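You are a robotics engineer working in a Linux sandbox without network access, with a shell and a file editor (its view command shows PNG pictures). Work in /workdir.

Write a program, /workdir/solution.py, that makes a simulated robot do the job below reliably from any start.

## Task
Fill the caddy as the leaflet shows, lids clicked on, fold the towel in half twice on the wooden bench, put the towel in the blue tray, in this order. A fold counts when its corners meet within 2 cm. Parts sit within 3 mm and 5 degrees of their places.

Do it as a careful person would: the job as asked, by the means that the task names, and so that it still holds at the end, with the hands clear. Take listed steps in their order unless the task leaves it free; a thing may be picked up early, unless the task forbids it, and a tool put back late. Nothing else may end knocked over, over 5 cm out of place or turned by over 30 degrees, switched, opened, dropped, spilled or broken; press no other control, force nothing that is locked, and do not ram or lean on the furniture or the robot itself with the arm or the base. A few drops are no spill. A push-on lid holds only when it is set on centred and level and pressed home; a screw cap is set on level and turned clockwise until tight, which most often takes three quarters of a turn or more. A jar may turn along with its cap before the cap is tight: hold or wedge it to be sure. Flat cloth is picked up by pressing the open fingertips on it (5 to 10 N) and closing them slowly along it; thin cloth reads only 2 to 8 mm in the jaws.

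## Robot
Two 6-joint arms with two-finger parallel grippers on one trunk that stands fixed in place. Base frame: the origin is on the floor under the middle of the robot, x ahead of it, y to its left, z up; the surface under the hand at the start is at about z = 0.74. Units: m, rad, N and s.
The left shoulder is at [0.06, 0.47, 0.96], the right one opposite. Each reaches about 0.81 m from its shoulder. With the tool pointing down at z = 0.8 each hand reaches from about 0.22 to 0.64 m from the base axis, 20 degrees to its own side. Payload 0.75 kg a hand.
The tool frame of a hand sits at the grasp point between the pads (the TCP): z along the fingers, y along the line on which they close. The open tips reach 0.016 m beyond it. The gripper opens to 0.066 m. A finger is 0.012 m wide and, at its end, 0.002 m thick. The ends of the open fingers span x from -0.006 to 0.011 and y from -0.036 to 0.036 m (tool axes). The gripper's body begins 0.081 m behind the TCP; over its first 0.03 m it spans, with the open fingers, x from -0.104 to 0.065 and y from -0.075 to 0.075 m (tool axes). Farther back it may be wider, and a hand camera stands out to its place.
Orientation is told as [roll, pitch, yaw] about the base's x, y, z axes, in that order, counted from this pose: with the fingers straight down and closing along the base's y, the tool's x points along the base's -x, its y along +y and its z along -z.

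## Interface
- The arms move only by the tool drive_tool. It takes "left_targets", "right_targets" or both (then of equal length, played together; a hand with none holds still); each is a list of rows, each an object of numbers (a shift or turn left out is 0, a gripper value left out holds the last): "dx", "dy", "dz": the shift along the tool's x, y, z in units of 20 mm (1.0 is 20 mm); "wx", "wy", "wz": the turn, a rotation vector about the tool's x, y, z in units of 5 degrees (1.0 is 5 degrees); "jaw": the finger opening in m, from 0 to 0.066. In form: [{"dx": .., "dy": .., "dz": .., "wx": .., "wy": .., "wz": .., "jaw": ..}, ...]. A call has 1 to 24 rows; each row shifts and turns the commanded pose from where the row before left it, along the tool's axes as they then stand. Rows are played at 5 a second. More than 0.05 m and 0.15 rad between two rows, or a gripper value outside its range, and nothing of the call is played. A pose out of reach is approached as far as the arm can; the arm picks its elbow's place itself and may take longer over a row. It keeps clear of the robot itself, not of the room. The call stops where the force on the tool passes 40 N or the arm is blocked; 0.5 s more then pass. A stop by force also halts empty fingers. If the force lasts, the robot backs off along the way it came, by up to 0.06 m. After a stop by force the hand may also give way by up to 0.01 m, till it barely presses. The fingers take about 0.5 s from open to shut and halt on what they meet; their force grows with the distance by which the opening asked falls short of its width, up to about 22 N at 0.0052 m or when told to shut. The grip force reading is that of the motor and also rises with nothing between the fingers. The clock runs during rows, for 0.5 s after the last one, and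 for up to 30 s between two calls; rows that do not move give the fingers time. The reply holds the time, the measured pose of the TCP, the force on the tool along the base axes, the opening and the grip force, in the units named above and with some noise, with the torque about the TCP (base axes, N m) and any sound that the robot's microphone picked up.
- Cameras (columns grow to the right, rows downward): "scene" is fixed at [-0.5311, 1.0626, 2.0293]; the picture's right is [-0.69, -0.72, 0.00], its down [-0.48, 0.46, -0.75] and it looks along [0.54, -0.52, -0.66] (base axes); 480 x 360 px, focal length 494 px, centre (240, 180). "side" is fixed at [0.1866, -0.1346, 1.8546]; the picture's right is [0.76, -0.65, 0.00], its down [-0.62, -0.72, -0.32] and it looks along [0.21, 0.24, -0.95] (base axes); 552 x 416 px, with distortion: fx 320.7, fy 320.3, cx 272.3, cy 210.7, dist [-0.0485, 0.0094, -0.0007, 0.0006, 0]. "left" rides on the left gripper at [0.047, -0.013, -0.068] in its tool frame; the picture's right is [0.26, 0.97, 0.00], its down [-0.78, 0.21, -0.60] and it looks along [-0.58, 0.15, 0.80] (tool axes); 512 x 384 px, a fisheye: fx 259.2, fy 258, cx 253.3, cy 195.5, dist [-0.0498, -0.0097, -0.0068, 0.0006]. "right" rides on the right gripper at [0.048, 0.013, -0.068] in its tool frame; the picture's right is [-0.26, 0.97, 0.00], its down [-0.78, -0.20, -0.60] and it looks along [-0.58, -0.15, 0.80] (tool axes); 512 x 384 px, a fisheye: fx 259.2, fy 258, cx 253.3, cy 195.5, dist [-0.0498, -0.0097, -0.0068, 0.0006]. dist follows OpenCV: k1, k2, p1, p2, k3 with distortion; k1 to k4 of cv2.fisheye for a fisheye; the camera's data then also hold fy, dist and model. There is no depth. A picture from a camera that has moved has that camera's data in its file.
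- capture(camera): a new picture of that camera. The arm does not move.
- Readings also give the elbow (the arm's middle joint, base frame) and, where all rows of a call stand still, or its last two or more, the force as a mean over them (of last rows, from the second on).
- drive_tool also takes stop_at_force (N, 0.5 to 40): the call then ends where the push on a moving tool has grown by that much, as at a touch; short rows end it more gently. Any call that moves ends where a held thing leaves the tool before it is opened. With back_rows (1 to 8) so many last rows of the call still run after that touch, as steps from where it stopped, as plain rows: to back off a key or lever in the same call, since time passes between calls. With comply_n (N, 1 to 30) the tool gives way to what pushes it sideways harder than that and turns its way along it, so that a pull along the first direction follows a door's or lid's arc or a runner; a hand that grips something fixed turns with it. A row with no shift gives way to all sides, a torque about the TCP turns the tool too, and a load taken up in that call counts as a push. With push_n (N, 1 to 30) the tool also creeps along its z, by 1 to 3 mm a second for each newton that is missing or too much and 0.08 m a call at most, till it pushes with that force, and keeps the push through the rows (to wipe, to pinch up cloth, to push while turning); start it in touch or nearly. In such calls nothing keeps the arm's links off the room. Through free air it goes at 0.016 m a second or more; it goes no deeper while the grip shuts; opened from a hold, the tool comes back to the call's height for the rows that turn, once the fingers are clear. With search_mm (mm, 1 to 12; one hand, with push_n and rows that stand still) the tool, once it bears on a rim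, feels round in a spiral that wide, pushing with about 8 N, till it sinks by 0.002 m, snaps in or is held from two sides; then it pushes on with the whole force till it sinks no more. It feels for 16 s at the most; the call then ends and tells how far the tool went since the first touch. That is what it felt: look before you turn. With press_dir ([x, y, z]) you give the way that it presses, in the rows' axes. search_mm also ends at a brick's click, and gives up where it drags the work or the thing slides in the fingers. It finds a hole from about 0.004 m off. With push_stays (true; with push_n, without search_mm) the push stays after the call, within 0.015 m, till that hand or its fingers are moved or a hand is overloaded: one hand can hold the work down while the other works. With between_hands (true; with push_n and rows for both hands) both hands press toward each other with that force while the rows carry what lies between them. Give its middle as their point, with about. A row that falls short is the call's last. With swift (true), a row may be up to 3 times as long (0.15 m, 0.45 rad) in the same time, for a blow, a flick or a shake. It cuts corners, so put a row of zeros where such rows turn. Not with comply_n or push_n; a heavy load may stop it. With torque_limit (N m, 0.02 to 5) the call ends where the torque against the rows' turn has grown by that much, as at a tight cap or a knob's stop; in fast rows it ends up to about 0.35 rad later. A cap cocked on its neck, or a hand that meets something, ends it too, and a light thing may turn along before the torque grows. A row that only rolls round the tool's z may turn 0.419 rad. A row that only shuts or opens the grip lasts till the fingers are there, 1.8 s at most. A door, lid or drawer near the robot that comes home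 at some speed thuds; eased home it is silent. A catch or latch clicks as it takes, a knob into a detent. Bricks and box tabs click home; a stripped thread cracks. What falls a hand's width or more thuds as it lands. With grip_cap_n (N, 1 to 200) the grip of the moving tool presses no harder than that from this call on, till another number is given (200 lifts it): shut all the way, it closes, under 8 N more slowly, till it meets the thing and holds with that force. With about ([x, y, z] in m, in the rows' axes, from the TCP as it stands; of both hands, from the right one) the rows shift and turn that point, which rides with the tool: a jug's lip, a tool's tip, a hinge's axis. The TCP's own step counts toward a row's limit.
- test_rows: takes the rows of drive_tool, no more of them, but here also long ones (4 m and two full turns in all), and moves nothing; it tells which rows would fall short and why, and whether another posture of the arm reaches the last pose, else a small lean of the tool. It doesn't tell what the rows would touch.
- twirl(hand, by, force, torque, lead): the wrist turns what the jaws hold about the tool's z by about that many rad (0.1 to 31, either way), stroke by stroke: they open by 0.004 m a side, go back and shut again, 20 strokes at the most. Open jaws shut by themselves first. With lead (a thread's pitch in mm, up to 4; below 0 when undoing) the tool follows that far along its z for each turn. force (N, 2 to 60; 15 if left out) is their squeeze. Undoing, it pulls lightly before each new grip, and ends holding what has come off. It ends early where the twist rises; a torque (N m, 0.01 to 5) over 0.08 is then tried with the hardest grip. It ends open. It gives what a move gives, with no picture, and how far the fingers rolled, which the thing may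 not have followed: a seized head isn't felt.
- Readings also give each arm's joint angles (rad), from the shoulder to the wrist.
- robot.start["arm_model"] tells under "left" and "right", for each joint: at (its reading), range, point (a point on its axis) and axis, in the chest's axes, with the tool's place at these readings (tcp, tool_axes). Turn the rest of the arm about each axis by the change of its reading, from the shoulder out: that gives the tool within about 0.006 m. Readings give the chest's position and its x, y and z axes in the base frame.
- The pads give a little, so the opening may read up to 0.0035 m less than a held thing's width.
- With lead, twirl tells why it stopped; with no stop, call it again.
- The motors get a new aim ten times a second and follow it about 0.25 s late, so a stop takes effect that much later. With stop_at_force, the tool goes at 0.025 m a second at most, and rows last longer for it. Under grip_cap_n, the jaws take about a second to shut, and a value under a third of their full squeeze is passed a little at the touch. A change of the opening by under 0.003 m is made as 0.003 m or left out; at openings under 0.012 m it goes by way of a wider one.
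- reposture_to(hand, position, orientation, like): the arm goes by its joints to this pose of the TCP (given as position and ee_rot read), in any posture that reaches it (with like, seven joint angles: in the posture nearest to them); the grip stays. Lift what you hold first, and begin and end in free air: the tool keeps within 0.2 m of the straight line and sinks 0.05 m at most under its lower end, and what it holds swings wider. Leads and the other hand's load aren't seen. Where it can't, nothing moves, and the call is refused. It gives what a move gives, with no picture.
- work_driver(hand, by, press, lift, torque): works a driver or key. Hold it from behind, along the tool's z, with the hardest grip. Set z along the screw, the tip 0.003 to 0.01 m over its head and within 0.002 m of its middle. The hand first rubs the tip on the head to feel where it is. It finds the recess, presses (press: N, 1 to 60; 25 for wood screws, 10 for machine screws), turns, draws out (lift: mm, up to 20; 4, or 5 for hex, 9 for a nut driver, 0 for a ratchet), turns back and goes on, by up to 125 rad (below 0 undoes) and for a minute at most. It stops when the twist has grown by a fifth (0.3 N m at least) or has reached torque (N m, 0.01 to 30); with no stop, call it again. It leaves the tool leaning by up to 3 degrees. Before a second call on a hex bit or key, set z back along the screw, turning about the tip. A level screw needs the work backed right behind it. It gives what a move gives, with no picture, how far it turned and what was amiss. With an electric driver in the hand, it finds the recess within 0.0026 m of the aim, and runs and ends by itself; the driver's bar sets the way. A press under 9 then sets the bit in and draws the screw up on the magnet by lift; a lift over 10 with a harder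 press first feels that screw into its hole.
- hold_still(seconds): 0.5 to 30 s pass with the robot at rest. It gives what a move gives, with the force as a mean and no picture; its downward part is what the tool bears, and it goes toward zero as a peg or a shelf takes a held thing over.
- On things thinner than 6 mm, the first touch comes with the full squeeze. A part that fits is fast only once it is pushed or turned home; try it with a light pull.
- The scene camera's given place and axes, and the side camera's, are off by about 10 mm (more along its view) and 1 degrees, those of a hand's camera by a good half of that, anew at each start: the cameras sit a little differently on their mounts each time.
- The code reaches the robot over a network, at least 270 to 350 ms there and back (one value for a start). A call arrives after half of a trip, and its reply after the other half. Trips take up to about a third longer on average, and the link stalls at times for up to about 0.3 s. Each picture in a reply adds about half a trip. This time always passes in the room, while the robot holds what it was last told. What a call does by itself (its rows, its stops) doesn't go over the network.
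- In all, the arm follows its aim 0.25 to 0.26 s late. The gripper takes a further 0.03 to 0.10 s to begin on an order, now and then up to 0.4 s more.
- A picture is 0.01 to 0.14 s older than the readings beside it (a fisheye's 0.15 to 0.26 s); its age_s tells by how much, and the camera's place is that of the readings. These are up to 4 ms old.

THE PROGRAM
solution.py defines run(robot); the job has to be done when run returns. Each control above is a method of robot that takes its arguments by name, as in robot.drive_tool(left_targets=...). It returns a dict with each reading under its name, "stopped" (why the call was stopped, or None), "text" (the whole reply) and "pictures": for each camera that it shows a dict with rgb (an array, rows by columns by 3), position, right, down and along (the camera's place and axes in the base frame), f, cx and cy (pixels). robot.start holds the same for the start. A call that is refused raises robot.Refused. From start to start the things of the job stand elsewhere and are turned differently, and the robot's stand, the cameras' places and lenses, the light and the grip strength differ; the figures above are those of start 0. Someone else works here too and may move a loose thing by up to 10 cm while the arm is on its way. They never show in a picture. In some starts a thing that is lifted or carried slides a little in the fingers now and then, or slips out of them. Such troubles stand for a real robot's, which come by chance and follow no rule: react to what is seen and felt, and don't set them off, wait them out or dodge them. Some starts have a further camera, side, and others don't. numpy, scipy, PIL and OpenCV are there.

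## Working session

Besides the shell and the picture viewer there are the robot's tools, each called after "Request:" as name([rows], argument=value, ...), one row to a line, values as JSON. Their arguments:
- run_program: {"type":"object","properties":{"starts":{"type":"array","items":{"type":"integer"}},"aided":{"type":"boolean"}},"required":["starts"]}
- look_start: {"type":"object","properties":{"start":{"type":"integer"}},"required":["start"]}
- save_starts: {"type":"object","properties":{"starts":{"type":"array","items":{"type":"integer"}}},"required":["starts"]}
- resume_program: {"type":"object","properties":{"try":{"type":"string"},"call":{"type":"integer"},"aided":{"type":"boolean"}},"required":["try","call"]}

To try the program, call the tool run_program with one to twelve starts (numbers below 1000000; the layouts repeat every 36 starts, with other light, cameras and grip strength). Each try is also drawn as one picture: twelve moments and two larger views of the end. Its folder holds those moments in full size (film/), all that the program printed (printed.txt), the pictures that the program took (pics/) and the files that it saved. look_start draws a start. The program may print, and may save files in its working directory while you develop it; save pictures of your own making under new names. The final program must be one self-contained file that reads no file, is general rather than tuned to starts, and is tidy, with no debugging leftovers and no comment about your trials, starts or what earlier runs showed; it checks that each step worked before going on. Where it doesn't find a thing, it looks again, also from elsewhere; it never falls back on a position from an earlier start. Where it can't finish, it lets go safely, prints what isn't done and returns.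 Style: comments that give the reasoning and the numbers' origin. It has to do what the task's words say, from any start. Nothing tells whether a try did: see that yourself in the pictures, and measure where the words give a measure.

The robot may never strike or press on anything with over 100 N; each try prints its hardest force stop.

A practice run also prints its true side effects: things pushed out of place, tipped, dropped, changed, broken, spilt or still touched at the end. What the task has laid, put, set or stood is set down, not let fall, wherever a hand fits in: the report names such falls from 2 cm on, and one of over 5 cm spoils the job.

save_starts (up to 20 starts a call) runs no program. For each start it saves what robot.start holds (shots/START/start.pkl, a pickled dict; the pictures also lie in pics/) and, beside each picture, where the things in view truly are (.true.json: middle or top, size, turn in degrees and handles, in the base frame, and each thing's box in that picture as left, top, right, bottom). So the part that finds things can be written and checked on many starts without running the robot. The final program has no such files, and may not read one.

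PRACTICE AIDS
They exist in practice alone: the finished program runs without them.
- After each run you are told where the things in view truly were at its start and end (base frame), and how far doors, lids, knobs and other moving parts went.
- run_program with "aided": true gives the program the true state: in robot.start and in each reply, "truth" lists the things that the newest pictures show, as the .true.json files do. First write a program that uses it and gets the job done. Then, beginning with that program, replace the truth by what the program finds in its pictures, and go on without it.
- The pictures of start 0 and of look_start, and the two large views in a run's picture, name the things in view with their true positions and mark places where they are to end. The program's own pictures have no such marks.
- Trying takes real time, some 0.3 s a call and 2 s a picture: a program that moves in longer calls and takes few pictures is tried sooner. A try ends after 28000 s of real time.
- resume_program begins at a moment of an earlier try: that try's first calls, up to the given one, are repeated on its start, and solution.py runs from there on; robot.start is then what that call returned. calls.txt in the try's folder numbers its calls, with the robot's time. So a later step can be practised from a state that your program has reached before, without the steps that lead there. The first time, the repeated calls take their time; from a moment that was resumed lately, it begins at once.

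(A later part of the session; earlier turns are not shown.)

```bash
cd /workdir; ls; ls src dev; wc -l src/*.py; cat src/a_base.py
```

```text
dev
pics
runs
shots
solution.py
src
start0
tab.py
view
dev:
__pycache__
aid.py
c1.py
c2.py
cache
cal_0.pkl
cal_108.pkl
cal_36.pkl
cal_72.pkl
cam.py
cams005.pkl
cams_start.pkl
cl.py
cs.py
f1.py
f2.py
fake.py
fit0.py
g1.py
g2.py
g3.py
g4.py
h1.py
h2.py
h_caddy_old.py
k1.py
k2.py
k3.pkl
k3.py
k4.py
kin.py
lay.py
lib0.py
m1.py
o.sh
o0
o1
p1.py
paints.pkl
plot.py
pp.py
ps.sh
q1.py
q10.py
q11.py
q12.py
q13.py
q14.py
q15.py
q16.py
q17.py
q18.py
q2.py
q3.py
q4.py
q5.py
q6.py
q7.py
q8.py
q9.py
rp.py
sheet.py
sol_parts.py
sol_towel.py
t1.py
t2.py
t3.py
t4.py
t5.py
v1.py
v2.py
v3.py
w1.py
w2.py
w3.py
w4.py
x.py

src:
a_base.py
b_calib.py
c_shapes.py
d_find.py
e_clothsee.py
f_cloth.py
g_towel.py
h_caddy.py
  495 src/a_base.py
  107 src/b_calib.py
  239 src/c_shapes.py
   73 src/d_find.py
  102 src/e_clothsee.py
  107 src/f_cloth.py
  176 src/g_towel.py
  484 src/h_caddy.py
 1783 total
import copy
import functools
import math

import cv2
import numpy as np
from scipy.optimize import least_squares
from scipy.spatial.transform import Rotation

DEG = math.pi / 180
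UP = np.array([0.0, 0.0, 1.0])
BENCH_Z = 0.74
OPEN = 0.066    # widest opening of the jaws
TIP = 0.016     # the fingertips reach this far beyond the TCP
TOOL_DOWN = np.diag([-1.0, 1.0, -1.0])
SIDE = {'left': 1, 'right': -1}


class Trouble(Exception):
    """A step cannot be finished; the text says why."""


# ---------------------------------------------------------------- geometry

def turn(vector):
    return cv2.Rodrigues(np.array(vector, float))[0]


def turns(vectors):
    return Rotation.from_rotvec(vectors).as_matrix()


def turn_of(matrix):
    return Rotation.from_matrix(matrix).as_rotvec()


def about_z(angle):
    return turn(UP * angle)


def along(angle):
    return np.array([math.cos(angle), math.sin(angle), 0.0])


def angle_of(vector):
    return math.atan2(vector[1], vector[0])


def wrap(angle, period=2 * math.pi):
    return (angle + period / 2) % period - period / 2


def unit(vector):
    return vector / (np.linalg.norm(vector, axis=-1, keepdims=True) + 1e-12)


def either(found, expected):
    return expected if found is None else found


def at_height(point, z):
    return np.array([point[0], point[1], z])


def tool_axes(yaw=0.0, lean=0.0, towards=None):
    """Fingers down and turned by yaw, then leaned so that they point towards that bearing."""
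    towards = yaw if towards is None else towards
    return turn(np.cross(along(towards), UP) * lean) @ about_z(yaw) @ TOOL_DOWN


def between(first, last, count, jaw):
    """So many rows (position, axes, jaw) that lead evenly from one pose to the other."""
    twist = turn_of(last[1] @ first[1].T)
    return [(first[0] + (last[0] - first[0]) * t, turn(twist * t) @ first[1], jaw)
            for t in np.arange(1, count + 1) / count]


class Camera:
    """A hand camera (OpenCV's fisheye model) at a place."""

    def __init__(self, lens, position, axes):
        self.lens, self.position, self.axes = lens, position, axes
        self.focal = np.array([lens['f'], lens['fy']])
        self.centre = np.array([lens['cx'], lens['cy']])

    def moved(self, shift=0.0, twist=(0.0, 0.0, 0.0)):
        return Camera(self.lens, self.position + shift, turn(twist) @ self.axes)

    def _stretch(self, angle):
        square, k = np.minimum(angle, 1.35) ** 2, self.lens['dist']   # the series fails past 1.35 rad
        return 1 + square * (k[0] + square * (k[1] + square * (k[2] + square * k[3])))

    def project(self, points):
        local = (points - self.position) @ self.axes
        radius = np.hypot(local[..., 0], local[..., 1]) + 1e-12
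        angle = np.arctan2(radius, local[..., 2])
        return local[..., :2] * (angle * self._stretch(angle) / radius)[..., None] * self.focal + self.centre

    def rays(self, pixels):
        flat = (np.asarray(pixels, float) - self.centre) / self.focal
        angle = radius = np.linalg.norm(flat, axis=-1, keepdims=True) + 1e-12
        for _ in range(10):
            angle = radius / self._stretch(angle)
        return np.concatenate([flat * np.sin(angle) / radius, np.cos(angle)], -1) @ self.axes.T

    def on_plane(self, pixels, z=BENCH_Z):
        rays = self.rays(pixels)
        return self.position + rays * (z - self.position[2]) / np.minimum(rays[..., 2:], -1e-3)


def sample(image, pixels, border=cv2.BORDER_REPLICATE):
    """The image's values at these pixel places (any array of them), interpolated."""
    flat = np.asarray(pixels, np.float32).reshape(-1, 2)
    count = len(flat)
    rows = np.resize(flat, (count // 1000 + 1, 1000, 2))    # remap takes under 32767 a side
    values = cv2.remap(image, rows, None, cv2.INTER_LINEAR, borderMode=border)
    return values.reshape(-1, *image.shape[2:])[:count].reshape(pixels.shape[:-1] + image.shape[2:])


def fill_hull(mask, pixels, value=1):
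    corners = np.round(np.clip(pixels, -3000, 3000) * 8).astype(np.int32).reshape(-1, 2)
    cv2.fillConvexPoly(mask, cv2.convexHull(corners), value, shift=3)


def grow(mask, pixels):
    """The mask widened by so many pixels, or narrowed if the number is negative."""
    disc = cv2.getStructuringElement(cv2.MORPH_ELLIPSE, (2 * abs(pixels) + 1,) * 2)
    return (cv2.dilate if pixels > 0 else cv2.erode)(mask.astype(np.uint8), disc) > 0


# ---------------------------------------------------------------- the gripper as its own camera sees it

def finger_edges():
    """Points and directions along the outline of the open fingers' ends, and each one's side."""
    corners = np.array([[[8.61, 1, 16], [14.67, 14.03, -14]],       # mm, tool axes, from the pad's face;
                        [[8.61, 0, 16], [-1.31, 0, 16]],            # measured in the hand cameras' pictures
                        [[-1.31, 0, 16], [-11.78, 2.75, -14]]]) / 1000 + [0, OPEN / 2, 0]
    steps = np.linspace(0.15, 0.85, 9)[:, None]
    points = np.vstack([a + (b - a) * steps for a, b in corners])
    ways = np.repeat(unit(corners[:, 1] - corners[:, 0]) * [[-1], [1], [1]], len(steps), 0)
    mirror = [1, -1, 1]
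    return np.vstack([points * mirror, points]), np.vstack([ways * mirror, ways]), np.repeat([-1, 1], len(points))


def find_mount(picture, side):
    """The camera's true place on the gripper (tool axes), from the black fingers' outline."""
    axes = np.array([[0.256 * side, 0.967, 0], [-0.776, 0.205 * side, -0.596], [-0.576, 0.153 * side, 0.803]]).T
    told = Camera(picture, np.array([0.0475, -0.0126 * side, -0.0685]), Rotation.from_matrix(axes).as_matrix())
    light = cv2.GaussianBlur(picture['rgb'].astype(np.float32), (0, 0), 0.7).max(-1)
    points, ways, sides = finger_edges()

    def outline(x):
        camera = told.moved(x[:3], x[3:])
        pixels = camera.project(points)
        tangent = unit(camera.project(points + ways * 1e-3) - pixels)
        return pixels, tangent[:, ::-1] * [-1, 1] * sides[:, None]

    # Mounts are off by 5 mm or so, which is many pixels at this range: search a grid first.
    grid = np.mgrid[-20:21:2, -20:21:2, -24:25:3].reshape(3, -1).T / 1000
    normals = outline(np.zeros(6))[1][::2]
    pixels = told.project(points[::2] - grid[:, None])
    soft = np.log(cv2.GaussianBlur(light, (0, 0), 1.5) + 15)
    contrast = sample(soft, pixels + 4 * normals) - sample(soft, pixels - 4 * normals)
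    x = np.r_[grid[np.argmax(contrast.sum(1))], 0, 0, 0]
    for span in (8, 4, 2):
        pixels, normals = outline(x)
        steps = np.arange(-span - 1.5, span + 1.51, 0.25)
        profile = sample(light, pixels[:, None] + normals[:, None] * steps[:, None])
        rise = (profile[:, 6:] - profile[:, :-6]) / (profile[:, :-6] + 60) ** 0.3
        found = pixels + normals * steps[3:-3][np.argmax(rise, 1), None]
        x = least_squares(lambda x: np.r_[((outline(x)[0] - found) * normals).sum(1), x[:3] * 43, x[3:] * 250],
                          x, loss='soft_l1', x_scale=1e-3).x
    return told.moved(x[:3], x[3:])


# Sections through a finger from its tip back: z, x from and to, y from and to (mm, from the pad's face).
FINGER = np.array([[16, -1.5, 8.7, 0, 1.5], [-14, -12, 14.8, 2, 14.2], [-42, -21, 25, 5, 29], [-70, -30, 27, 8, 40]])


def finger_sections(opening):
    """Corners of the sections of both fingers (finger, section, corner, xyz) in tool axes."""
    one = np.array([[[x, y + opening * 500, z] for x in (x0, x1) for y in (y0, y1)] for z, x0, x1, y0, y1 in FINGER])
    return np.array([one, one * [1, -1, 1]]) / 1000


def hidden_pixels(mount, opening, shape):
    """Where a hand camera sees its own fingers, or nothing as the lens's circle ends."""
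    mask = np.zeros(shape, np.uint8)
    for finger in finger_sections(opening):
        for a, b in zip(finger, finger[1:]):
            for t in (0, 0.25, 0.5, 0.75):
                fill_hull(mask, mount.project(np.vstack([a + (b - a) * t, a + (b - a) * (t + 0.25)])))
    rows, columns = np.indices(shape)
    return (mask > 0) | (np.hypot(columns - mount.centre[0], rows - mount.centre[1]) > 0.96 * mount.focal[0])


# ---------------------------------------------------------------- the arms

# Friction holds a joint until its command is this far ahead (measured by stepping to and fro).
PLAY = np.array([0.27, 0.40, 0.30, 0.08, 0.06, 0.22]) * DEG
SHOULDER_PLAY = 1.25 * DEG      # for each metre of reach, as the shoulder's friction grows with its load
STIFFNESS = np.array([250, 250, 227, 100, 70, 70])    # N m per rad, measured by pressing on the bench
LOWEST_ELBOW = np.array([0.302, 0.047])     # out and up from the shoulder at that joint's end (from the arm's model)
FOREARM = 0.30
SPARE_REACH = 0.018     # kept for droop and control


def camera_place(picture):
    axes = np.array([picture['right'], picture['down'], picture['along']]).T
    return np.array(picture['position']), Rotation.from_matrix(axes).as_matrix()


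class Arm:
    """One arm: its kinematics, its last readings and what is known about their error."""

    def __init__(self, name, start):
        self.name, self.side = name, SIDE[name]
        self.shoulder = np.array([0.06, 0.47 * self.side, 0.96])
        model = start['arm_model'][name]
        self.real = [i for i, axis in enumerate(model['axis']) if np.linalg.norm(axis) > 0.5]   # one is a dummy
        self.joint_axes, self.joint_points, self.zero, self.limits = (
            np.array(model[key], float)[self.real] for key in ('axis', 'point', 'at', 'range'))
        chest = np.array(start['chest position'])
        self.joint_points += chest
        self.tool = np.array(model['tcp']) + chest, Rotation.from_matrix(np.array(model['tool_axes']).T).as_matrix()
        self.hand_length = np.linalg.norm(np.cross(self.tool[0] - self.joint_points[4], self.joint_axes[4]))
        self.mount = find_mount(start['pictures'][name], self.side)
        self.wrist_error = np.zeros(3)
        self.wood = None
        self.read(start)
        position, axes = camera_place(start['pictures'][name])
        self.from_camera = axes.T @ (self.reading[0] - position), axes.T @ self.reading[1]
        self.jaw, self.droop = OPEN, np.zeros(6)
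        self.halt()
        self.command = self.reading[0], TOOL_DOWN    # the hands start out told to point straight down

    def read(self, reply):
        def value(key):
            return np.array(reply[f'{self.name}_{key}'], float)
        self.reading = value('position'), Rotation.from_euler('xyz', value('ee_rot')).as_matrix() @ TOOL_DOWN
        self.joints, self.force = value('joint angles')[self.real], value('contact_force')
        self.opening = float(value('opening'))

    def read_camera(self, picture):
        """A picture tells the newest pose; the arm creeps on for a moment after a move."""
        position, axes = camera_place(picture)
        self.reading = position + axes @ self.from_camera[0], axes @ self.from_camera[1]

    def forward(self, joints):
        """The tool's position, axes and Jacobian at these joint angles."""
        axes, shift, spins, pivots = np.eye(3), np.zeros(3), [], []
        for axis, point, angle in zip(self.joint_axes, self.joint_points, joints - self.zero):
            spins.append(axes @ axis)
            pivots.append(axes @ point + shift)
            step = turn(axis * angle)
            shift, axes = shift + axes @ (point - step @ point), axes @ step
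        position = axes @ self.tool[0] + shift
        return position, axes @ self.tool[1], np.vstack([np.cross(spins, position - pivots).T, np.array(spins).T])

    def inverse(self, position, axes, joints):
        """Joint angles near the given ones for this pose, and whether they reach it."""
        for _ in range(30):
            here, facing, jacobian = self.forward(joints)
            error = np.r_[position - here, turn_of(axes @ facing.T)]
            if np.abs(error).max() < 2e-5:
                return joints, True
            step = np.linalg.solve(jacobian.T @ jacobian + 1e-5 * np.eye(6), jacobian.T @ error)
            joints = joints + step / max(1.0, np.abs(step).max() / 0.4)
        return joints, False

    def wrist_axes(self, joints):
        return self.forward(joints)[2][3:, 3:].T

    def skew(self, joints):
        """The turn from the read to the true tool axes. It acts like offsets of the three wrist joints."""
        first, second, third = map(turn, self.wrist_axes(joints) * self.wrist_error[:, None])
        return first @ second @ third

    @property
    def position(self):
        return self.reading[0]

    @property
    def axes(self):
        return self.skew(self.joints) @ self.reading[1]

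    def solve(self, position, axes, joints):
        """The joint readings at which the tool truly has this pose, and whether the arm gets there."""
        for _ in range(2):
            joints, reached = self.inverse(position, self.skew(joints).T @ axes, joints)
        return joints, reached

    def spare_reach(self, position, axes):
        """How much farther out the wrist could go than it is in this true pose."""
        skew = about_z(angle_of(position - self.shoulder) - angle_of(self.position - self.shoulder))
        skew = skew @ self.skew(self.joints) @ skew.T
        wrist = position - skew.T @ axes[:, 2] * self.hand_length - self.shoulder
        wrist = np.array([math.hypot(*wrist[:2]), wrist[2]])
        if angle_of(wrist) > angle_of(LOWEST_ELBOW):
            return np.linalg.norm(LOWEST_ELBOW) + FOREARM - np.linalg.norm(wrist)
        return FOREARM - np.linalg.norm(wrist - LOWEST_ELBOW) if wrist[0] > LOWEST_ELBOW[0] else FOREARM

    def leaned(self, position, axes, way=None):
        """These axes, with the fingers leaned along that way (or outward) just enough to reach the position."""
        way = unit((position - self.shoulder) * [1, 1, 0]) if way is None else way
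        for lean in np.arange(0, 60 * DEG, DEG):
            leaning = turn(np.cross(way, UP) * lean) @ axes
            if self.spare_reach(position, leaning) >= SPARE_REACH:
                break
        return leaning

    def row(self, position, axes, jaw, push=0.0):
        """The drive_tool row to this true pose, pressing down with so many newtons.

        The command leads each joint by its friction, its droop and what it gives under the push.
        """
        joints, _ = self.solve(position, axes, self.aim)
        play = np.maximum(PLAY, np.eye(6)[1] * SHOULDER_PLAY * math.hypot(*(position - self.shoulder)[:2]))
        self.lead = np.clip(self.lead + 20 * (joints - self.aim), -play, play)
        jacobian = self.forward(joints)[2]
        extra = jacobian @ (self.lead + self.droop - push * jacobian[2] / STIFFNESS)
        shift = self.command[1].T @ (position + extra[:3] - self.command[0])
        twist = turn_of(self.command[1].T @ turn(extra[3:]) @ self.skew(joints).T @ axes)
        # A row may step 0.05 m and 0.15 rad; what is left over goes into the next one.
        shift, twist = (step / max(1.0, np.linalg.norm(step) / most) for step, most in ((shift, 0.049), (twist, 0.147)))
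        self.command = self.command[0] + self.command[1] @ shift, self.command[1] @ turn(twist)
        self.aim, self.goal, self.jaw = joints, (position, axes), jaw
        values = (*(shift / 0.02), *(twist / (5 * DEG)), jaw)
        return dict(zip(('dx', 'dy', 'dz', 'wx', 'wy', 'wz', 'jaw'), map(float, values)))

    def learn_droop(self):
        """In free air, whatever the joints miss their aim by is droop."""
        joints, _ = self.inverse(*self.reading, self.joints)
        self.droop = np.clip(self.droop + self.aim - joints, -3 * DEG, 3 * DEG)
        self.aim = joints

    def halt(self):
        """After a stop the robot takes the measured pose as its command."""
        self.command, self.goal, self.lead = self.reading, (self.position, self.axes), np.zeros(6)
        self.aim, _ = self.inverse(*self.reading, self.joints)

    def path(self, *poses, step=0.035, jaw=None, rest=1):
        """Rows (position, axes, jaw) straight on through these poses; axes of None stay as they are."""
        position, axes = self.goal
        rows = []
        for target, facing in poses:
            twist = np.zeros(3) if facing is None else turn_of(facing @ axes.T)
            count = max(1, math.ceil(np.linalg.norm(target - position) / step), math.ceil(np.linalg.norm(twist) / 0.11))
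            rows += between((position, axes), (target, turn(twist) @ axes), count, self.jaw if jaw is None else jaw)
            position, axes, _ = rows[-1]
        return rows + rows[-1:] * rest


# ---------------------------------------------------------------- pictures

def wood_colour(colours):
    """The yellowest of the common colours on the bench: the towel, tray and leaflet are all bluer than wood."""
    blues = np.arange(-1.2, 0.4, 0.01)
    shares = np.array([np.mean(np.abs(colours[:, 1] - blue) < 0.05) for blue in blues])
    first = np.argmax(shares > min(0.12, 0.9 * shares.max()))
    blue = blues[first + np.argmax(shares[first:first + 15])]
    return np.median(colours[np.abs(colours[:, 1] - blue) < 0.08], 0)


class View:
    """A hand camera's picture with the arm's state at that moment.

    Its tint holds log(R/G), log(B/G) and the mean log brightness, all relative to the bench's wood,
    so that they don't depend on the light or on the camera's colour cast.
    """

    def __init__(self, arm, picture):
        self.arm, self.joints, self.reading, self.opening = arm, arm.joints, arm.reading, arm.opening
        self.rgb = picture['rgb']
        self.hidden = hidden_pixels(arm.mount, arm.opening, self.rgb.shape[:2])
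        self.place(arm.axes)
        logs = np.log(cv2.GaussianBlur(self.rgb.astype(np.float32), (0, 0), 0.8) + 8)
        colours = np.dstack([logs[..., 0] - logs[..., 1], logs[..., 2] - logs[..., 1], logs.mean(-1)])
        if arm.wood is None:
            bench = self.camera.project(np.mgrid[0.3:0.8:0.005, -0.58:0.6:0.005, BENCH_Z:1].reshape(3, -1).T)
            shown = sample((~self.hidden).astype(np.float32), bench, cv2.BORDER_CONSTANT) > 0.99
            arm.wood = wood_colour(sample(colours, bench[shown]))
        self.wood = arm.wood
        for width in (1.3, 1.0, 0.7):
            near = colours[(np.abs(colours - self.wood) < np.array([0.09, 0.15, 0.45]) * width).all(-1) & ~self.hidden]
            if len(near) > 3000:
                self.wood = np.median(near, 0)
        self.tint = (colours - self.wood).astype(np.float32)

    def place(self, axes):
        self.axes = axes
        mount = self.arm.mount
        self.camera = Camera(mount.lens, self.reading[0] + axes @ mount.position, axes @ mount.axes)

    def hide(self, points):
        """Leaves out what lies behind the thing that these points span."""
        mask = self.hidden.astype(np.uint8)
        fill_hull(mask, self.camera.project(points))
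        self.hidden = mask > 0

    def clear(self):
        """1 where an edge can be measured: away from the fingers and the picture's rim."""
        return np.pad(~grow(self.hidden, 3)[3:-3, 3:-3], 3).astype(np.float32)

    def smooth(self):
        return cv2.GaussianBlur(self.rgb.astype(np.float32), (0, 0), 0.7)

    def contrast(self):
        """The colour gradient's products xx, xy and yy, scaled so that faint edges count nearly as much as hard ones."""
        soft = cv2.GaussianBlur(self.smooth, (0, 0), 1.0)
        down, right = np.gradient(soft, axis=(0, 1))
        tensor = np.dstack([(a * b).sum(-1) for a, b in ((right, right), (right, down), (down, down))])
        return tensor * self.clear[..., None] / (np.sqrt(tensor[..., :1] + tensor[..., 2:]) + 3) ** 1.3

    def paints(self):
        """For each paint, 1 where it shows and -1 where it doesn't. The limits hold 98 in 100 of its pixels."""
        red, blue, light = np.moveaxis(self.tint, -1, 0)
        warm = (red > 0.14) & (red < 0.55)
        rules = {'red': red > 0.55,
                 'blue': (red < -0.12) & (blue > 0.58),
                 'yellow': (np.abs(red) < 0.14) & (blue < -0.65) & (light > -1.2),
                 'orange': warm & (blue < -0.8) & (light > blue - 0.05),
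                 'brown': warm & (blue < -0.25) & (light < np.minimum(blue - 0.05, -0.8)),
                 'white': (red > -0.36) & (red < -0.03) & (blue > 0.12) & (blue < 0.55) & (light > -0.9),
                 'caddy': (red + 0.27 * blue > 0.07) & (red < 0.4) & (np.abs(blue) < 0.5) & (light < 0.05),
                 'hollow': light < cv2.GaussianBlur(light, (0, 0), 14) - 0.1,
                 'wood': self.is_wood()}
        return {paint: np.where(rule, 1.0, -1.0) for paint, rule in rules.items()}

    def is_wood(self):
        red, blue, light = np.moveaxis(self.tint, -1, 0)
        return (np.abs(red) < 0.085) & (np.abs(blue) < 0.17) & (np.abs(light) < 0.6) & ~self.hidden

    def at(self, points, image):
        """What this image of the view holds where these points show; 0 where they cannot be seen."""
        image = np.where(self.hidden if image.ndim == 2 else self.hidden[..., None], 0, image).astype(np.float32)
        return sample(image, self.camera.project(points), cv2.BORDER_CONSTANT)


# ---------------------------------------------------------------- the robot

class Rig:
    """The robot's controls, in true poses."""

    def __init__(self, robot):
        self.robot = robot
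        self.left, self.right = self.arms = [Arm(name, robot.start) for name in SIDE]
        self.text = ''

    def call(self, control, **arguments):
        reply = getattr(self.robot, control)(**arguments)
        for arm in self.arms:
            arm.read(reply)
        self.text += reply['text']
        return reply

    def play(self, paths, free=True, **options):
        """Plays the arms' paths together. False if the robot stopped short."""
        self.text = ''
        length = max(map(len, paths.values()))
        for first in range(0, length, 24):
            rows = {f'{arm.name}_targets': [arm.row(*path[min(i, len(path) - 1)])
                                            for i in range(first, min(first + 24, length))]
                    for arm, path in paths.items()}
            if self.call('drive_tool', **rows, **options)['stopped'] or 'out of reach' in self.text:
                for arm in paths:
                    arm.halt()
                return False
        if free:
            for arm in paths:
                arm.learn_droop()
        return True

    def move(self, arm, *poses, step=0.035, jaw=None, rest=1, **options):
        return self.play({arm: arm.path(*poses, step=step, jaw=jaw, rest=rest)}, **options)

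    def grip(self, arms, openings):
        """Works the fingers through these openings while the arms stay as they are. False if cut short."""
        self.text = ''
        rows = [{'jaw': float(jaw)} for jaw in openings]
        stopped = self.call('drive_tool', **{f'{arm.name}_targets': rows for arm in arms})['stopped']
        for arm in arms:
            arm.jaw = rows[-1]['jaw']
            if stopped:
                arm.halt()
        return not stopped

    def look(self, arm):
        picture = self.robot.capture(camera=arm.name)['pictures'][arm.name]
        arm.read_camera(picture)
        return View(arm, picture)
```

```bash
cd /workdir; cat src/h_caddy.py
```

```text
# ---------------------------------------------------------------- room for the left hand

GRIP_POINT = np.array([0.003, 0, 0.008])    # the middle of the pads, in tool axes
# Boxes round the gripper's body (tool axes, mm): its rail, the bracket across it, the camera, the motor and wrist.
BODY = np.array([[[-30, -75, -111], [30, 75, -74]], [[-104, -30, -140], [65, 30, -81]],
                 [[35, -28, -95], [65, 3, -60]], [[-45, -45, -240], [45, 45, -111]]]) / 1000


def grip_pose(point, yaw, lean):
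    axes = tool_axes(yaw, lean)
    return point - axes @ GRIP_POINT, axes


def yaw_of(axes):
    return angle_of(axes[:, 1]) - 90 * DEG


def hand_gap(points, opening):
    """How far these points (tool axes) are from the hand."""
    body = np.maximum(np.maximum(BODY[:, 0] - points[:, None], points[:, None] - BODY[:, 1]), 0)
    x, y, z = points[:, 0], np.abs(points[:, 1]) - opening / 2, points[:, 2]
    levels, *bounds = FINGER[::-1].T / 1000
    x0, x1, y0, y1 = (np.interp(z, levels, bound) for bound in bounds)
    finger = np.maximum([np.maximum(x0 - x, x - x1), np.maximum(y0 - y, y - y1), z - TIP], 0)
    return np.minimum(np.linalg.norm(body, axis=2).min(1), np.linalg.norm(finger, axis=0))


def surfaces(things):
    return np.vstack([thing.world(thing.hull()) for thing in things])


def room(pose, opening, points, rise=0.0):
    """The least gap from the hand to these points or the bench, in this pose and on the way up from it."""
    position, axes = pose
    points = points[np.linalg.norm((points - position)[:, :2], axis=1) < 0.22] - position
    points = np.vstack([points - UP * z for z in np.arange(0, rise + 1e-6, 0.012)])
    lowest = position[2] + (BODY * axes[2]).min(1).sum(1).min()
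    return hand_gap(points @ axes, opening).min(initial=lowest - BENCH_Z)


def reaches(arm, position, axes, spare=SPARE_REACH):
    """Whether the arm gets to this pose with its elbow up, its wrist well bent and no joint near its end."""
    if arm.spare_reach(position, axes) < spare:
        return False
    wrist = position - axes[:, 2] * arm.hand_length - arm.shoulder
    bearing = angle_of(wrist)
    joints, reached = arm.solve(position, axes, np.array([-bearing, 0.4, 1.4, 0, 1.2, wrap(yaw_of(axes) - bearing)]))
    return (reached and math.hypot(*wrist[:2]) > 0.13 and joints[4] > 0.2 and abs(joints[3]) < 1.1
            and (arm.limits[2:, 0] + 0.12 < joints[2:]).all() and (joints[2:] < arm.limits[2:, 1] - 0.12).all())


def best_yaw(arm, point, lean, usual, opening, points, rise, spare=SPARE_REACH):
    """The most room that the hand can have at this point, up to 10 mm, and the yaw nearest the usual one for it."""
    best = -1.0, None
    for aside in sorted(range(-170, 181, 10), key=abs):
        if best[0] >= 0.010 - abs(aside) * 2e-5:
            break
        position, axes = grip_pose(point, usual + aside * DEG, lean)
        if reaches(arm, position, axes, spare) and reaches(arm, position + UP * rise, axes, spare - 0.01):
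            merit = min(room((position, axes), opening, points, rise), 0.010) - abs(aside) * 2e-5
            best = max(best, (merit, usual + aside * DEG), key=lambda pair: pair[0])
    return best


def way_over(arm, pose, points, below):
    """Poses that lead up and across to over this one, clear of the points. The load hangs so far below the TCP."""
    (start, first), (end, last) = arm.goal, pose
    # The wrist cannot roll past the way that points back at the shoulder, so it turns the other way round.
    bearings = [angle_of(position - arm.shoulder) for position in (start, end)]
    yaws = [bearing + wrap(yaw_of(axes) - bearing) for bearing, axes in zip(bearings, (first, last))]
    tilts = [turn_of(about_z(-yaw) @ axes @ TOOL_DOWN) for yaw, axes in zip(yaws, (first, last))]
    way = []
    for t in np.linspace(0, 1, 9):
        axes = about_z(yaws[0] + (yaws[1] - yaws[0]) * t) @ turn(tilts[0] + (tilts[1] - tilts[0]) * t) @ TOOL_DOWN
        way.append((start + (end - start) * t, axes))
    under = np.any([np.linalg.norm((points - position)[:, :2], axis=1) < 0.06 for position, _ in way], 0)
    level = min(max(start[2], end[2], points[under, 2].max(initial=BENCH_Z) + below + 0.018), 1.06)
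    while level < 1.05 and min(room((at_height(position, level), axes), OPEN, points) for position, axes in way) < 0.015:
        level += 0.015
    poses = []
    for position, axes in way:
        position = at_height(position, level)
        while arm.spare_reach(position, axes) < 0.002:      # higher up the arm reaches less far
            position = position - unit((position - arm.shoulder) * [1, 1, 0]) * 0.003
        poses.append((position, axes))
    return poses


# ---------------------------------------------------------------- what goes where

class Item:
    """A step of the leaflet: the part, the hole that it goes to, and how it is held and set."""

    def __init__(self, name, outline, colour, hole, grip, rise=0.0, entry=Caddy.TOP - Caddy.FLOOR):
        self.part = Part(name, outline, colour)
        self.place = Caddy.HOLES[hole] + UP * rise    # its foot when home, in the caddy's axes
        self.grip = grip        # the pads hold it this far over its foot
        self.entry = entry      # it starts to enter the hole, or to go over the neck, this far from home
        self.is_lid = rise > 0
        self.wide, self.loose = 2 * self.part.radius + 0.018, 2 * self.part.radius + 0.007    # to take it, to let it go
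        self.rise = self.part.height - grip + 0.025     # so much higher, the fingertips are clear of it
        self.home = False

    def fills(self, opening):
        return -0.004 < opening - 2 * self.part.radius < 0.002     # the pads give a little


def leaflet_steps():
    """As the leaflet shows them, with the label in front: bottles at the back, shakers, then red and blue lids."""
    return ([Item('syrup bottle', BOTTLE, 'orange', 0, 0.062), Item('oil bottle', BOTTLE, 'yellow', 1, 0.062),
             Item('sugar shaker', SHAKER, 'white', 2, 0.040), Item('cocoa shaker', SHAKER, 'brown', 3, 0.040)]
            + [Item('bottle lid', BOTTLE_LID, 'red', hole, 0.020, 0.0893, 0.0112) for hole in (0, 1)]
            + [Item('shaker lid', SHAKER_LID, 'blue', hole, 0.0115, 0.0561, 0.008) for hole in (2, 3)])


def label_share(view, caddy, others):
    """How much of the caddy's front is white where the label belongs; None if the view doesn't show that."""
    points = caddy.world([[-caddy.HALF, y, z] for y in np.linspace(-0.04, 0.04, 15) for z in (0.012, 0.017, 0.022)])
    eye = view.camera.position
    pixels = view.camera.project(points)
    shown = (sample(view.clear, pixels, cv2.BORDER_CONSTANT) > 0.99) & unblocked(points, eye, others, 0.003)
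    if caddy.local(eye)[0] > -caddy.HALF or np.linalg.norm(pixels[21] - pixels[23]) < 2.0 or shown.mean() < 0.4:
        return None
    # The sides lie in shadow, so it is told by its want of colour and not by its brightness.
    return np.mean(sample(view.tint[..., 0], pixels[shown]) < 0.06)


# ---------------------------------------------------------------- filling the caddy

# The left hand's lookouts over the parts: place, yaw and lean. All are above the leaflet's ridge.
PART_LOOKOUTS = [((0.54, 0.46, 1.04), 0, 20), ((0.46, 0.50, 1.03), 0, 0), ((0.28, 0.46, 1.03), 0, 0)]
MORE_LOOKOUTS = [((0.40, 0.32, 1.03), 40, 0), ((0.56, 0.34, 1.04), 30, 15), ((0.55, 0.58, 1.04), -30, 15),
                 ((0.38, 0.60, 1.03), -30, 0)]
PARTS_AREA = np.array([0.54, 0.42, BENCH_Z]), (0.36, 0.30)     # the bench's left half: middle and half sizes


class Astray(Trouble):
    """Something isn't where it was last seen: a new look may help."""


class Filler:
    """The left hand's work on the caddy, and what it knows of the things there."""

    def __init__(self, rig):
        self.rig, self.arm, self.items = rig, rig.left, leaflet_steps()
        self.caddy = self.leaflet = None
        self.loose = {}                     # item -> its part where it stands on the bench
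        self.item = self.held = None        # what is in the hand, and its part in the tool's axes

    # -------- the things

    def contents(self, caddy=None):
        caddy = either(caddy, self.caddy)
        return [item.part.at(caddy.world(item.place), caddy.axes) for item in self.items if item.home]

    def things(self, but=None):
        return ([*filter(None, [self.caddy, self.leaflet]), *self.contents()]
                + [part for item, part in self.loose.items() if item is not but])

    @property
    def load(self):
        """The held part where it now is."""
        return self.held.at(self.arm.position + self.arm.axes @ self.held.foot, self.arm.axes @ self.held.axes)

    @load.setter
    def load(self, part):
        self.held = part.at((part.foot - self.arm.position) @ self.arm.axes, self.arm.axes.T @ part.axes)

    def look_out(self, lookouts):
        views = []
        for place, yaw, lean in lookouts:
            self.move((np.array(place), tool_axes(yaw * DEG, lean * DEG)), rest=2)
            self.rig.robot.tag='parts'  #D
            views.append(self.rig.look(self.arm))
            if self.item:
                views[-1].hide(surfaces([self.load]))
        return views

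    def find_all(self, views):
        """Looks for the caddy and the loose parts in these views. True if all of them are there."""
        middle, slack = PARTS_AREA
        guess = Caddy(middle - [0.1, 0, 0], np.eye(3) if self.caddy is None else self.caddy.axes)
        caddy = find_block(views, guess, [], (0.26, 0.24), 42 * DEG, self.contents)
        if caddy is None:
            return False
        self.caddy, self.loose = caddy, {}
        wanted = [item for item in self.items if not item.home and item is not self.item]
        # White is the least telling paint, so the sugar comes after all that has a white label.
        for item in sorted(wanted, key=lambda item: (item.is_lid, item.part.colour == 'white')):
            part = find_part(views, item.part, self.things(), middle, slack)
            if part:
                self.loose[item] = part
        return len(self.loose) == len(wanted)

    def look_over(self, views=()):
        """Finds everything anew, from above."""
        position, axes = self.arm.goal
        if position[2] < 1.0:
            self.move(way_over(self.arm, (at_height(position, 1.02), axes), np.zeros((1, 3)), 0)[-1], rest=0)
        views = [*views, *self.look_out(PART_LOOKOUTS)]
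        if not self.find_all(views):
            self.find_all(views + self.look_out(MORE_LOOKOUTS))
        for t in self.things(): tell(self.rig,'found',t,0,self.rig.robot.truth)  #D

    def find_front(self):
        """Turns the caddy's axes so that the label is in front, looking at one side after the other."""
        for quarter in (0, 2, 1, 3):
            bearing = angle_of(self.caddy.axes[:, 0]) + quarter * 90 * DEG
            caddy, share = self.caddy.at(self.caddy.foot, about_z(bearing)), None
            for aslant in (0, 45, -45, 60, -60):
                yaw, back = bearing + aslant * DEG, 0.05 + abs(aslant) / 900
                pose = grip_pose(at_height(caddy.world([-caddy.HALF, 0, 0]) - along(yaw) * back, 0.93), yaw, 10 * DEG)
                if share is None and reaches(self.arm, *pose) and room(pose, OPEN, surfaces(self.things())) > 0.02:
                    self.travel(pose)
                    self.rig.robot.tag='label'  #D
                    view, others = self.rig.look(self.arm), list(self.loose.values())
                    found, agrees = fit(view, caddy, others, (0.004, 0.004, 0.002), (0.01, 0.01, 0.02))
                    share = label_share(view, found, others) if agrees > 0.55 else None
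                    print('label',quarter,aslant,agrees,share)  #D
            if either(share, 0.0) > 0.4:
                self.caddy = caddy
                return
        raise Astray("the caddy's label is nowhere to be seen")

    # -------- moving

    def move(self, *poses, **options):
        self.follow(self.arm.path(*poses, **options))

    def follow(self, rows, free=True):
        arm, item = self.arm, self.item
        done = self.rig.play({arm: rows}, free)
        if item and not item.fills(arm.opening):
            show(self.rig,arm,'LOST')  #D
            self.item = self.held = None
            self.rig.grip([arm], [item.wide] * 3)
            raise Astray(f'the {item.part.name} slipped out of the fingers')
        if not done and 'out of reach' not in self.rig.text:
            raise Astray('the left hand met something')

    def travel(self, pose, jaw=None, descend=True):
        below = -(self.arm.axes @ self.held.foot)[2] if self.item else TIP
        poses = way_over(self.arm, pose, surfaces(self.things()), below)
        self.move(*poses, *[pose] * descend, step=0.03, jaw=jaw, rest=2)

    def sink(self, pose, heights):
        """Comes down to so high over the pose, step by step.

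        A joint that turns back sticks for 2 to 4 mm, but steps that all go down bring the miss under 1 mm.
        """
        for height in heights:
            for _ in range(3):
                self.move((pose[0] + UP * height, pose[1]), step=0.012)
                if self.arm.position[2] < pose[0][2] + height * 1.2 + 0.0018:
                    break

    def press(self, pose, height, push=0.0):
        """Takes the load down to so high over the pose, where it may meet something. Returns how high it stays."""
        end = pose[0] + UP * height, pose[1]
        self.follow(self.arm.path(end, step=0.005, rest=0) + [(*end, 0.0, push)] * (2 if push else 1), free=False)
        print('   press',round(height,4),push,((self.load.foot-pose[0]-pose[1]@self.held.foot)*1000).round(1),self.arm.force,self.arm.opening)  #D
        return (self.load.foot - pose[0] - pose[1] @ self.held.foot)[2]

    def holding_over(self, foot, yaw):
        """The pose with this yaw in which the held part stands upright on that foot."""
        axes = tool_axes(yaw, self.lean)
        axes = turn(np.cross(axes @ self.held.axes[:, 2], UP)) @ axes
        return foot - axes @ self.held.foot, axes

    @property
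    def lean(self):
        return math.asin(-self.held.axes[0, 2])

    # -------- taking a part

    def set_yaw(self, item, lean):
        """Room and yaw for setting the item in. The camera is best on the caddy's front side, over the low shakers."""
        point = self.caddy.world(item.place) + UP * item.grip
        others = [thing for thing in self.things(item) if np.linalg.norm((thing.foot - point)[:2]) > 0.01]
        return best_yaw(self.arm, point, lean, angle_of(self.caddy.axes[:, 0]), item.loose, surfaces(others), 0.06)

    def plan_grip(self, item):
        """Yaw and lean for taking the item, and whether it can go into the caddy with that lean."""
        arm, part, points = self.arm, self.loose[item], surfaces(self.things(item))
        plans = []
        for spare, leans in ((SPARE_REACH, (15, 20, 25, 10, 30, 35, 5, 0, 40, 45, 50)), (0.004, (35, 40, 45, 50, 55, 60))):
            for lean in np.array(leans) * DEG:
                gap, yaw = best_yaw(arm, part.foot + UP * item.grip, lean, angle_of(part.foot - arm.shoulder),
                                    item.wide, points, item.rise, spare)
                gap = gap - abs(lean - 15 * DEG) * 0.003
                if gap > 0.008 and lean < 36 * DEG or gap > 0.003:
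                    plans.append((min(gap, self.set_yaw(item, lean)[0] + 0.003 if lean < 36 * DEG else -1), yaw, lean, True))
                    if plans[-1][0] > 0.008:
                        return plans[-1][1:]
                if yaw is not None:     # a second grip costs time, so it has to win some room
                    plans.append(((gap + min(0.0, arm.spare_reach(*grip_pose(part.foot + UP * item.grip, yaw, lean))
                                             - SPARE_REACH) / 5) * 0.4, yaw, lean, False))
        if not plans:
            raise Trouble(f'the {part.name} is out of reach')
        return max(plans, key=lambda plan: plan[0])[1:]

    def pick_up(self, item, yaw, lean):
        part, others = self.loose[item], self.things(item)
        above = grip_pose(part.foot + UP * (item.grip + item.rise), yaw, lean)
        self.travel(above, item.wide)
        self.rig.robot.tag='above'  #D
        view = self.rig.look(self.arm)
        part, agrees = max((fit(view, part, others, (slack, slack, 0.003), (0.012, 0.012, 1e-4)) for slack in (0.004, 0.008)),
                           key=lambda pair: pair[1])
        tell(self.rig,'above',part,agrees)  #D
        if agrees < 0.58:   # two thirds or more of a part's edges show where it is, half at most where it isn't
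            raise Astray(f'the {part.name} has moved')
        for heights in ((0.012, 0.005, 0.0), (0.025, 0.012, 0.005, 0.0), (0.025, 0.012, 0.005, 0.0)):
            self.sink(grip_pose(part.foot + UP * item.grip, yaw, lean), heights)
            self.rig.robot.tag='at'  #D
            part, agrees = fit(self.rig.look(self.arm), part, others, (0.002, 0.002, 0.0015), (0.012, 0.012, 1e-4))
            tell(self.rig,'at',part,agrees)  #D
            if agrees < 0.5:
                raise Astray(f'the {part.name} has moved')
            self.load = part
            miss = self.held.world(UP * item.grip) - GRIP_POINT
            print('   grip miss',(miss*1000).round(1))  #D
            if (np.abs(miss) < [0.002, 0.0035, 0.0028]).all():
                break
        else:
            raise Astray(f'the fingers do not get round the {part.name}')
        self.rig.grip([self.arm], [item.loose - 0.003, 0, 0, 0])
        self.item, self.held = item, self.held.at(self.held.foot - [0, miss[1], 0])     # the pads centre it
        del self.loose[item]
        self.move((self.arm.goal[0] + UP * 0.02, None), step=0.01)

    def release(self):
        item, self.item, self.held = self.item, None, None
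        self.rig.grip([self.arm], [item.loose] * 3)
        self.move((self.arm.goal[0] + UP * item.rise, None), step=0.015)

    def see_load(self, view):
        """Measures how the part sits in the fingers: it may have slid down or swung between the pads."""
        arm = self.arm
        fits = [fit(view, self.load, [], (0.002 * size, 0.0005, 0.003 * size), (0.012, 0.04 * size, 1e-4), arm.axes,
                    arm.position + arm.axes @ GRIP_POINT) for size in (1, 3)]
        part, agrees = fits[1] if fits[1][1] > fits[0][1] + 0.08 else fits[0]
        tell(self.rig,'held',part,agrees); before=self.held  #D
        if agrees > 0.45:
            self.load = part
        print('    slid',((self.held.foot-before.foot)*1000).round(1),round(self.lean/DEG,1),[round(f[1],2) for f in fits])  #D

    def put_down(self):
        """Stands the held part on the nearest free spot of the bench that is within easy reach."""
        arm, item, points = self.arm, self.item, surfaces(self.things())
        # The towel lies right of y = 0.31; the bench's left edge is 0.65 m from its middle.
        spots = np.mgrid[0.32:0.66:0.02, 0.35:self.rig.bench[1] + 0.60:0.02, BENCH_Z:1].reshape(3, -1).T
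        gaps = np.array([np.linalg.norm((points - spot)[:, :2], axis=1).min() for spot in spots])
        for spot in spots[np.argsort(np.linalg.norm(spots - self.load.foot, axis=1) + 8 * np.maximum(0.055 - gaps, 0))]:
            gap, yaw = best_yaw(arm, spot + UP * item.grip, self.lean, angle_of(spot - arm.shoulder), item.wide, points, 0.06)
            if gap > 0.006:
                break
        else:
            raise Trouble(f'there is no room to put the {item.part.name} down')
        self.travel(self.holding_over(spot + UP * 0.03, yaw))
        self.rig.robot.tag='park'  #D
        self.see_load(self.rig.look(arm))
        pose = self.holding_over(spot, yaw)
        self.sink(pose, (0.016, 0.010))
        for height in (0.004, 0.0, -0.004, -0.008):     # the bench's height is known to some 5 mm only
            if self.press(pose, height) > height + 0.0025:
                break
        self.loose[item] = item.part.at(at_height(self.load.foot, BENCH_Z))
        self.press(pose, (self.load.foot - spot)[2])
        self.release()

    # -------- setting it in

    def sight(self, slack=0.004):
        """Where the held part's foot belongs. One picture shows both, so the camera's own error drops out."""
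        item, view = self.item, self.rig.look(self.arm)
        self.see_load(view)
        others = [self.load, *self.loose.values()]
        caddy, agrees = fit(view, self.caddy, others + self.contents(), (slack, slack, 0.002), (0.012, 0.012, 0.025))
        tell(self.rig,'caddy',caddy,agrees)  #D
        if agrees < 0.5:
            raise Astray('the caddy has moved')
        self.caddy = caddy.at(caddy.foot, about_z(angle_of(caddy.axes[:, 0])))
        place = caddy.world(item.place)
        if item.is_lid:     # what it goes on has a millimetre of play in its hole
            vessel, *rest = sorted(self.contents(caddy), key=lambda thing: np.linalg.norm((thing.foot - place)[:2]))
            vessel, agrees = fit(view, vessel, [caddy, *rest, *others], (0.001,) * 3, (0.008, 0.008, 1e-4), pivot=place)
            tell(self.rig,'vessel',vessel,agrees)  #D
            if agrees > 0.5:
                place = vessel.world(UP * (item.place[2] - Caddy.FLOOR))
        print('   off',((self.load.foot-place)*1000).round(1),'place',place)  #D
        return place

    def enter(self, place, yaw, aside):
        """Starts the part into its hole or over its neck. Returns the pose in which it is home, or None if it catches."""
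        item = self.item
        # The arm gives outward when it presses, so an aim 0.7 mm inward is the middle of what goes in.
        aim = place - unit((place - self.arm.shoulder) * [1, 1, 0]) * 0.0007 + aside
        pose = self.holding_over(aim, yaw)
        for _ in range(3):
            self.sink(pose, item.entry + np.array([0.009, 0.006, 0.003]))
            print('   gate',((self.load.foot-aim-UP*item.entry)*1000).round(1))  #D
            if np.linalg.norm((self.load.foot - aim)[:2]) < 0.0012:
                break
        depth = min(0.005, item.entry / 2)
        self.press(pose, item.entry - 0.001)
        return pose if self.press(pose, item.entry - depth) < item.entry - depth / 2 else None

    def push_home(self, pose):
        """True once a lid has clicked, which takes 6 to 16 N, or a vessel stands on its hole's floor."""
        if not self.item.is_lid:
            self.press(pose, 0.005)
            return any(self.press(pose, 0.0, push) < 0.003 for push in (2, 6))
        for push in (4, 10, 16, 22):
            if 'snap' not in self.rig.text:
                self.press(pose, 0.0, push)
        return 'snap' in self.rig.text

    def set_in(self):
        item = self.item
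        gap, yaw = self.set_yaw(item, self.lean)
        print('set',gap,yaw and np.degrees(yaw))  #D
        if gap < 0.001:
            return self.put_down()
        # The first look is from over everything in the caddy, in case that has been moved.
        place = self.caddy.world(item.place)
        self.travel(self.holding_over(place + UP * (item.entry + 0.035), yaw), descend=False)
        self.rig.robot.tag='over'  #D
        place = self.sight(0.005)
        for attempt in range(6):
            self.sink(self.holding_over(place + UP * item.entry, yaw), (0.022, 0.013))
            place = self.sight()
            pose = self.enter(place, yaw, along(attempt * 2.4) * 0.001 * (attempt > 1))
            if pose and self.push_home(pose):
                self.press(pose, (self.load.foot - place)[2])   # eases off, so that the hand doesn't jerk on opening
                item.home = True
                self.release()
                self.rig.robot.tag='after'; self.rig.look(self.arm); tell(self.rig,'after',item.part.at(place),0)  #D
                return
            print('CAUGHT')  #D
            self.follow(self.arm.path((self.arm.goal[0] + UP * (item.entry + 0.01 - (self.load.foot - place)[2]), None),
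                                      step=0.008), free=False)
        self.put_down()

    # -------- the whole step

    def keep_trying(self, step, done):
        """Repeats the step until it is done, looking everything over whenever something has gone astray."""
        trouble = None
        for _ in range(8):
            try:
                if trouble:
                    self.look_over()
                    trouble = None
                step()
            except Astray as error:
                print('ASTRAY',error)  #D
                trouble = error
            if done():
                return
        raise either(trouble, Trouble('a part does not go home'))

    def bring(self, item):
        if self.item is None:
            if item not in self.loose:
                raise Astray(f'the {item.part.name} is nowhere to be seen')
            yaw, lean, direct = self.plan_grip(item)
            print('plan',item.part.name,self.loose[item].foot,round(yaw/DEG),round(lean/DEG),direct,self.rig.robot.last['t'])  #D
            self.pick_up(item, yaw, lean)
            if not direct:
                return self.put_down()
        self.set_in()

    def fill(self):
        views = survey(self.rig)
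        self.leaflet = find_block(views, Leaflet(self.rig.bench + [0.2, 0.02, 0]), [], (0.15, 0.2), 21 * DEG)
        self.look_over(views[::2])
        if self.caddy is None:
            raise Trouble('the caddy is nowhere to be seen')
        self.find_front()
        for item in self.items:
            self.keep_trying(lambda: self.bring(item), lambda: item.home)
```

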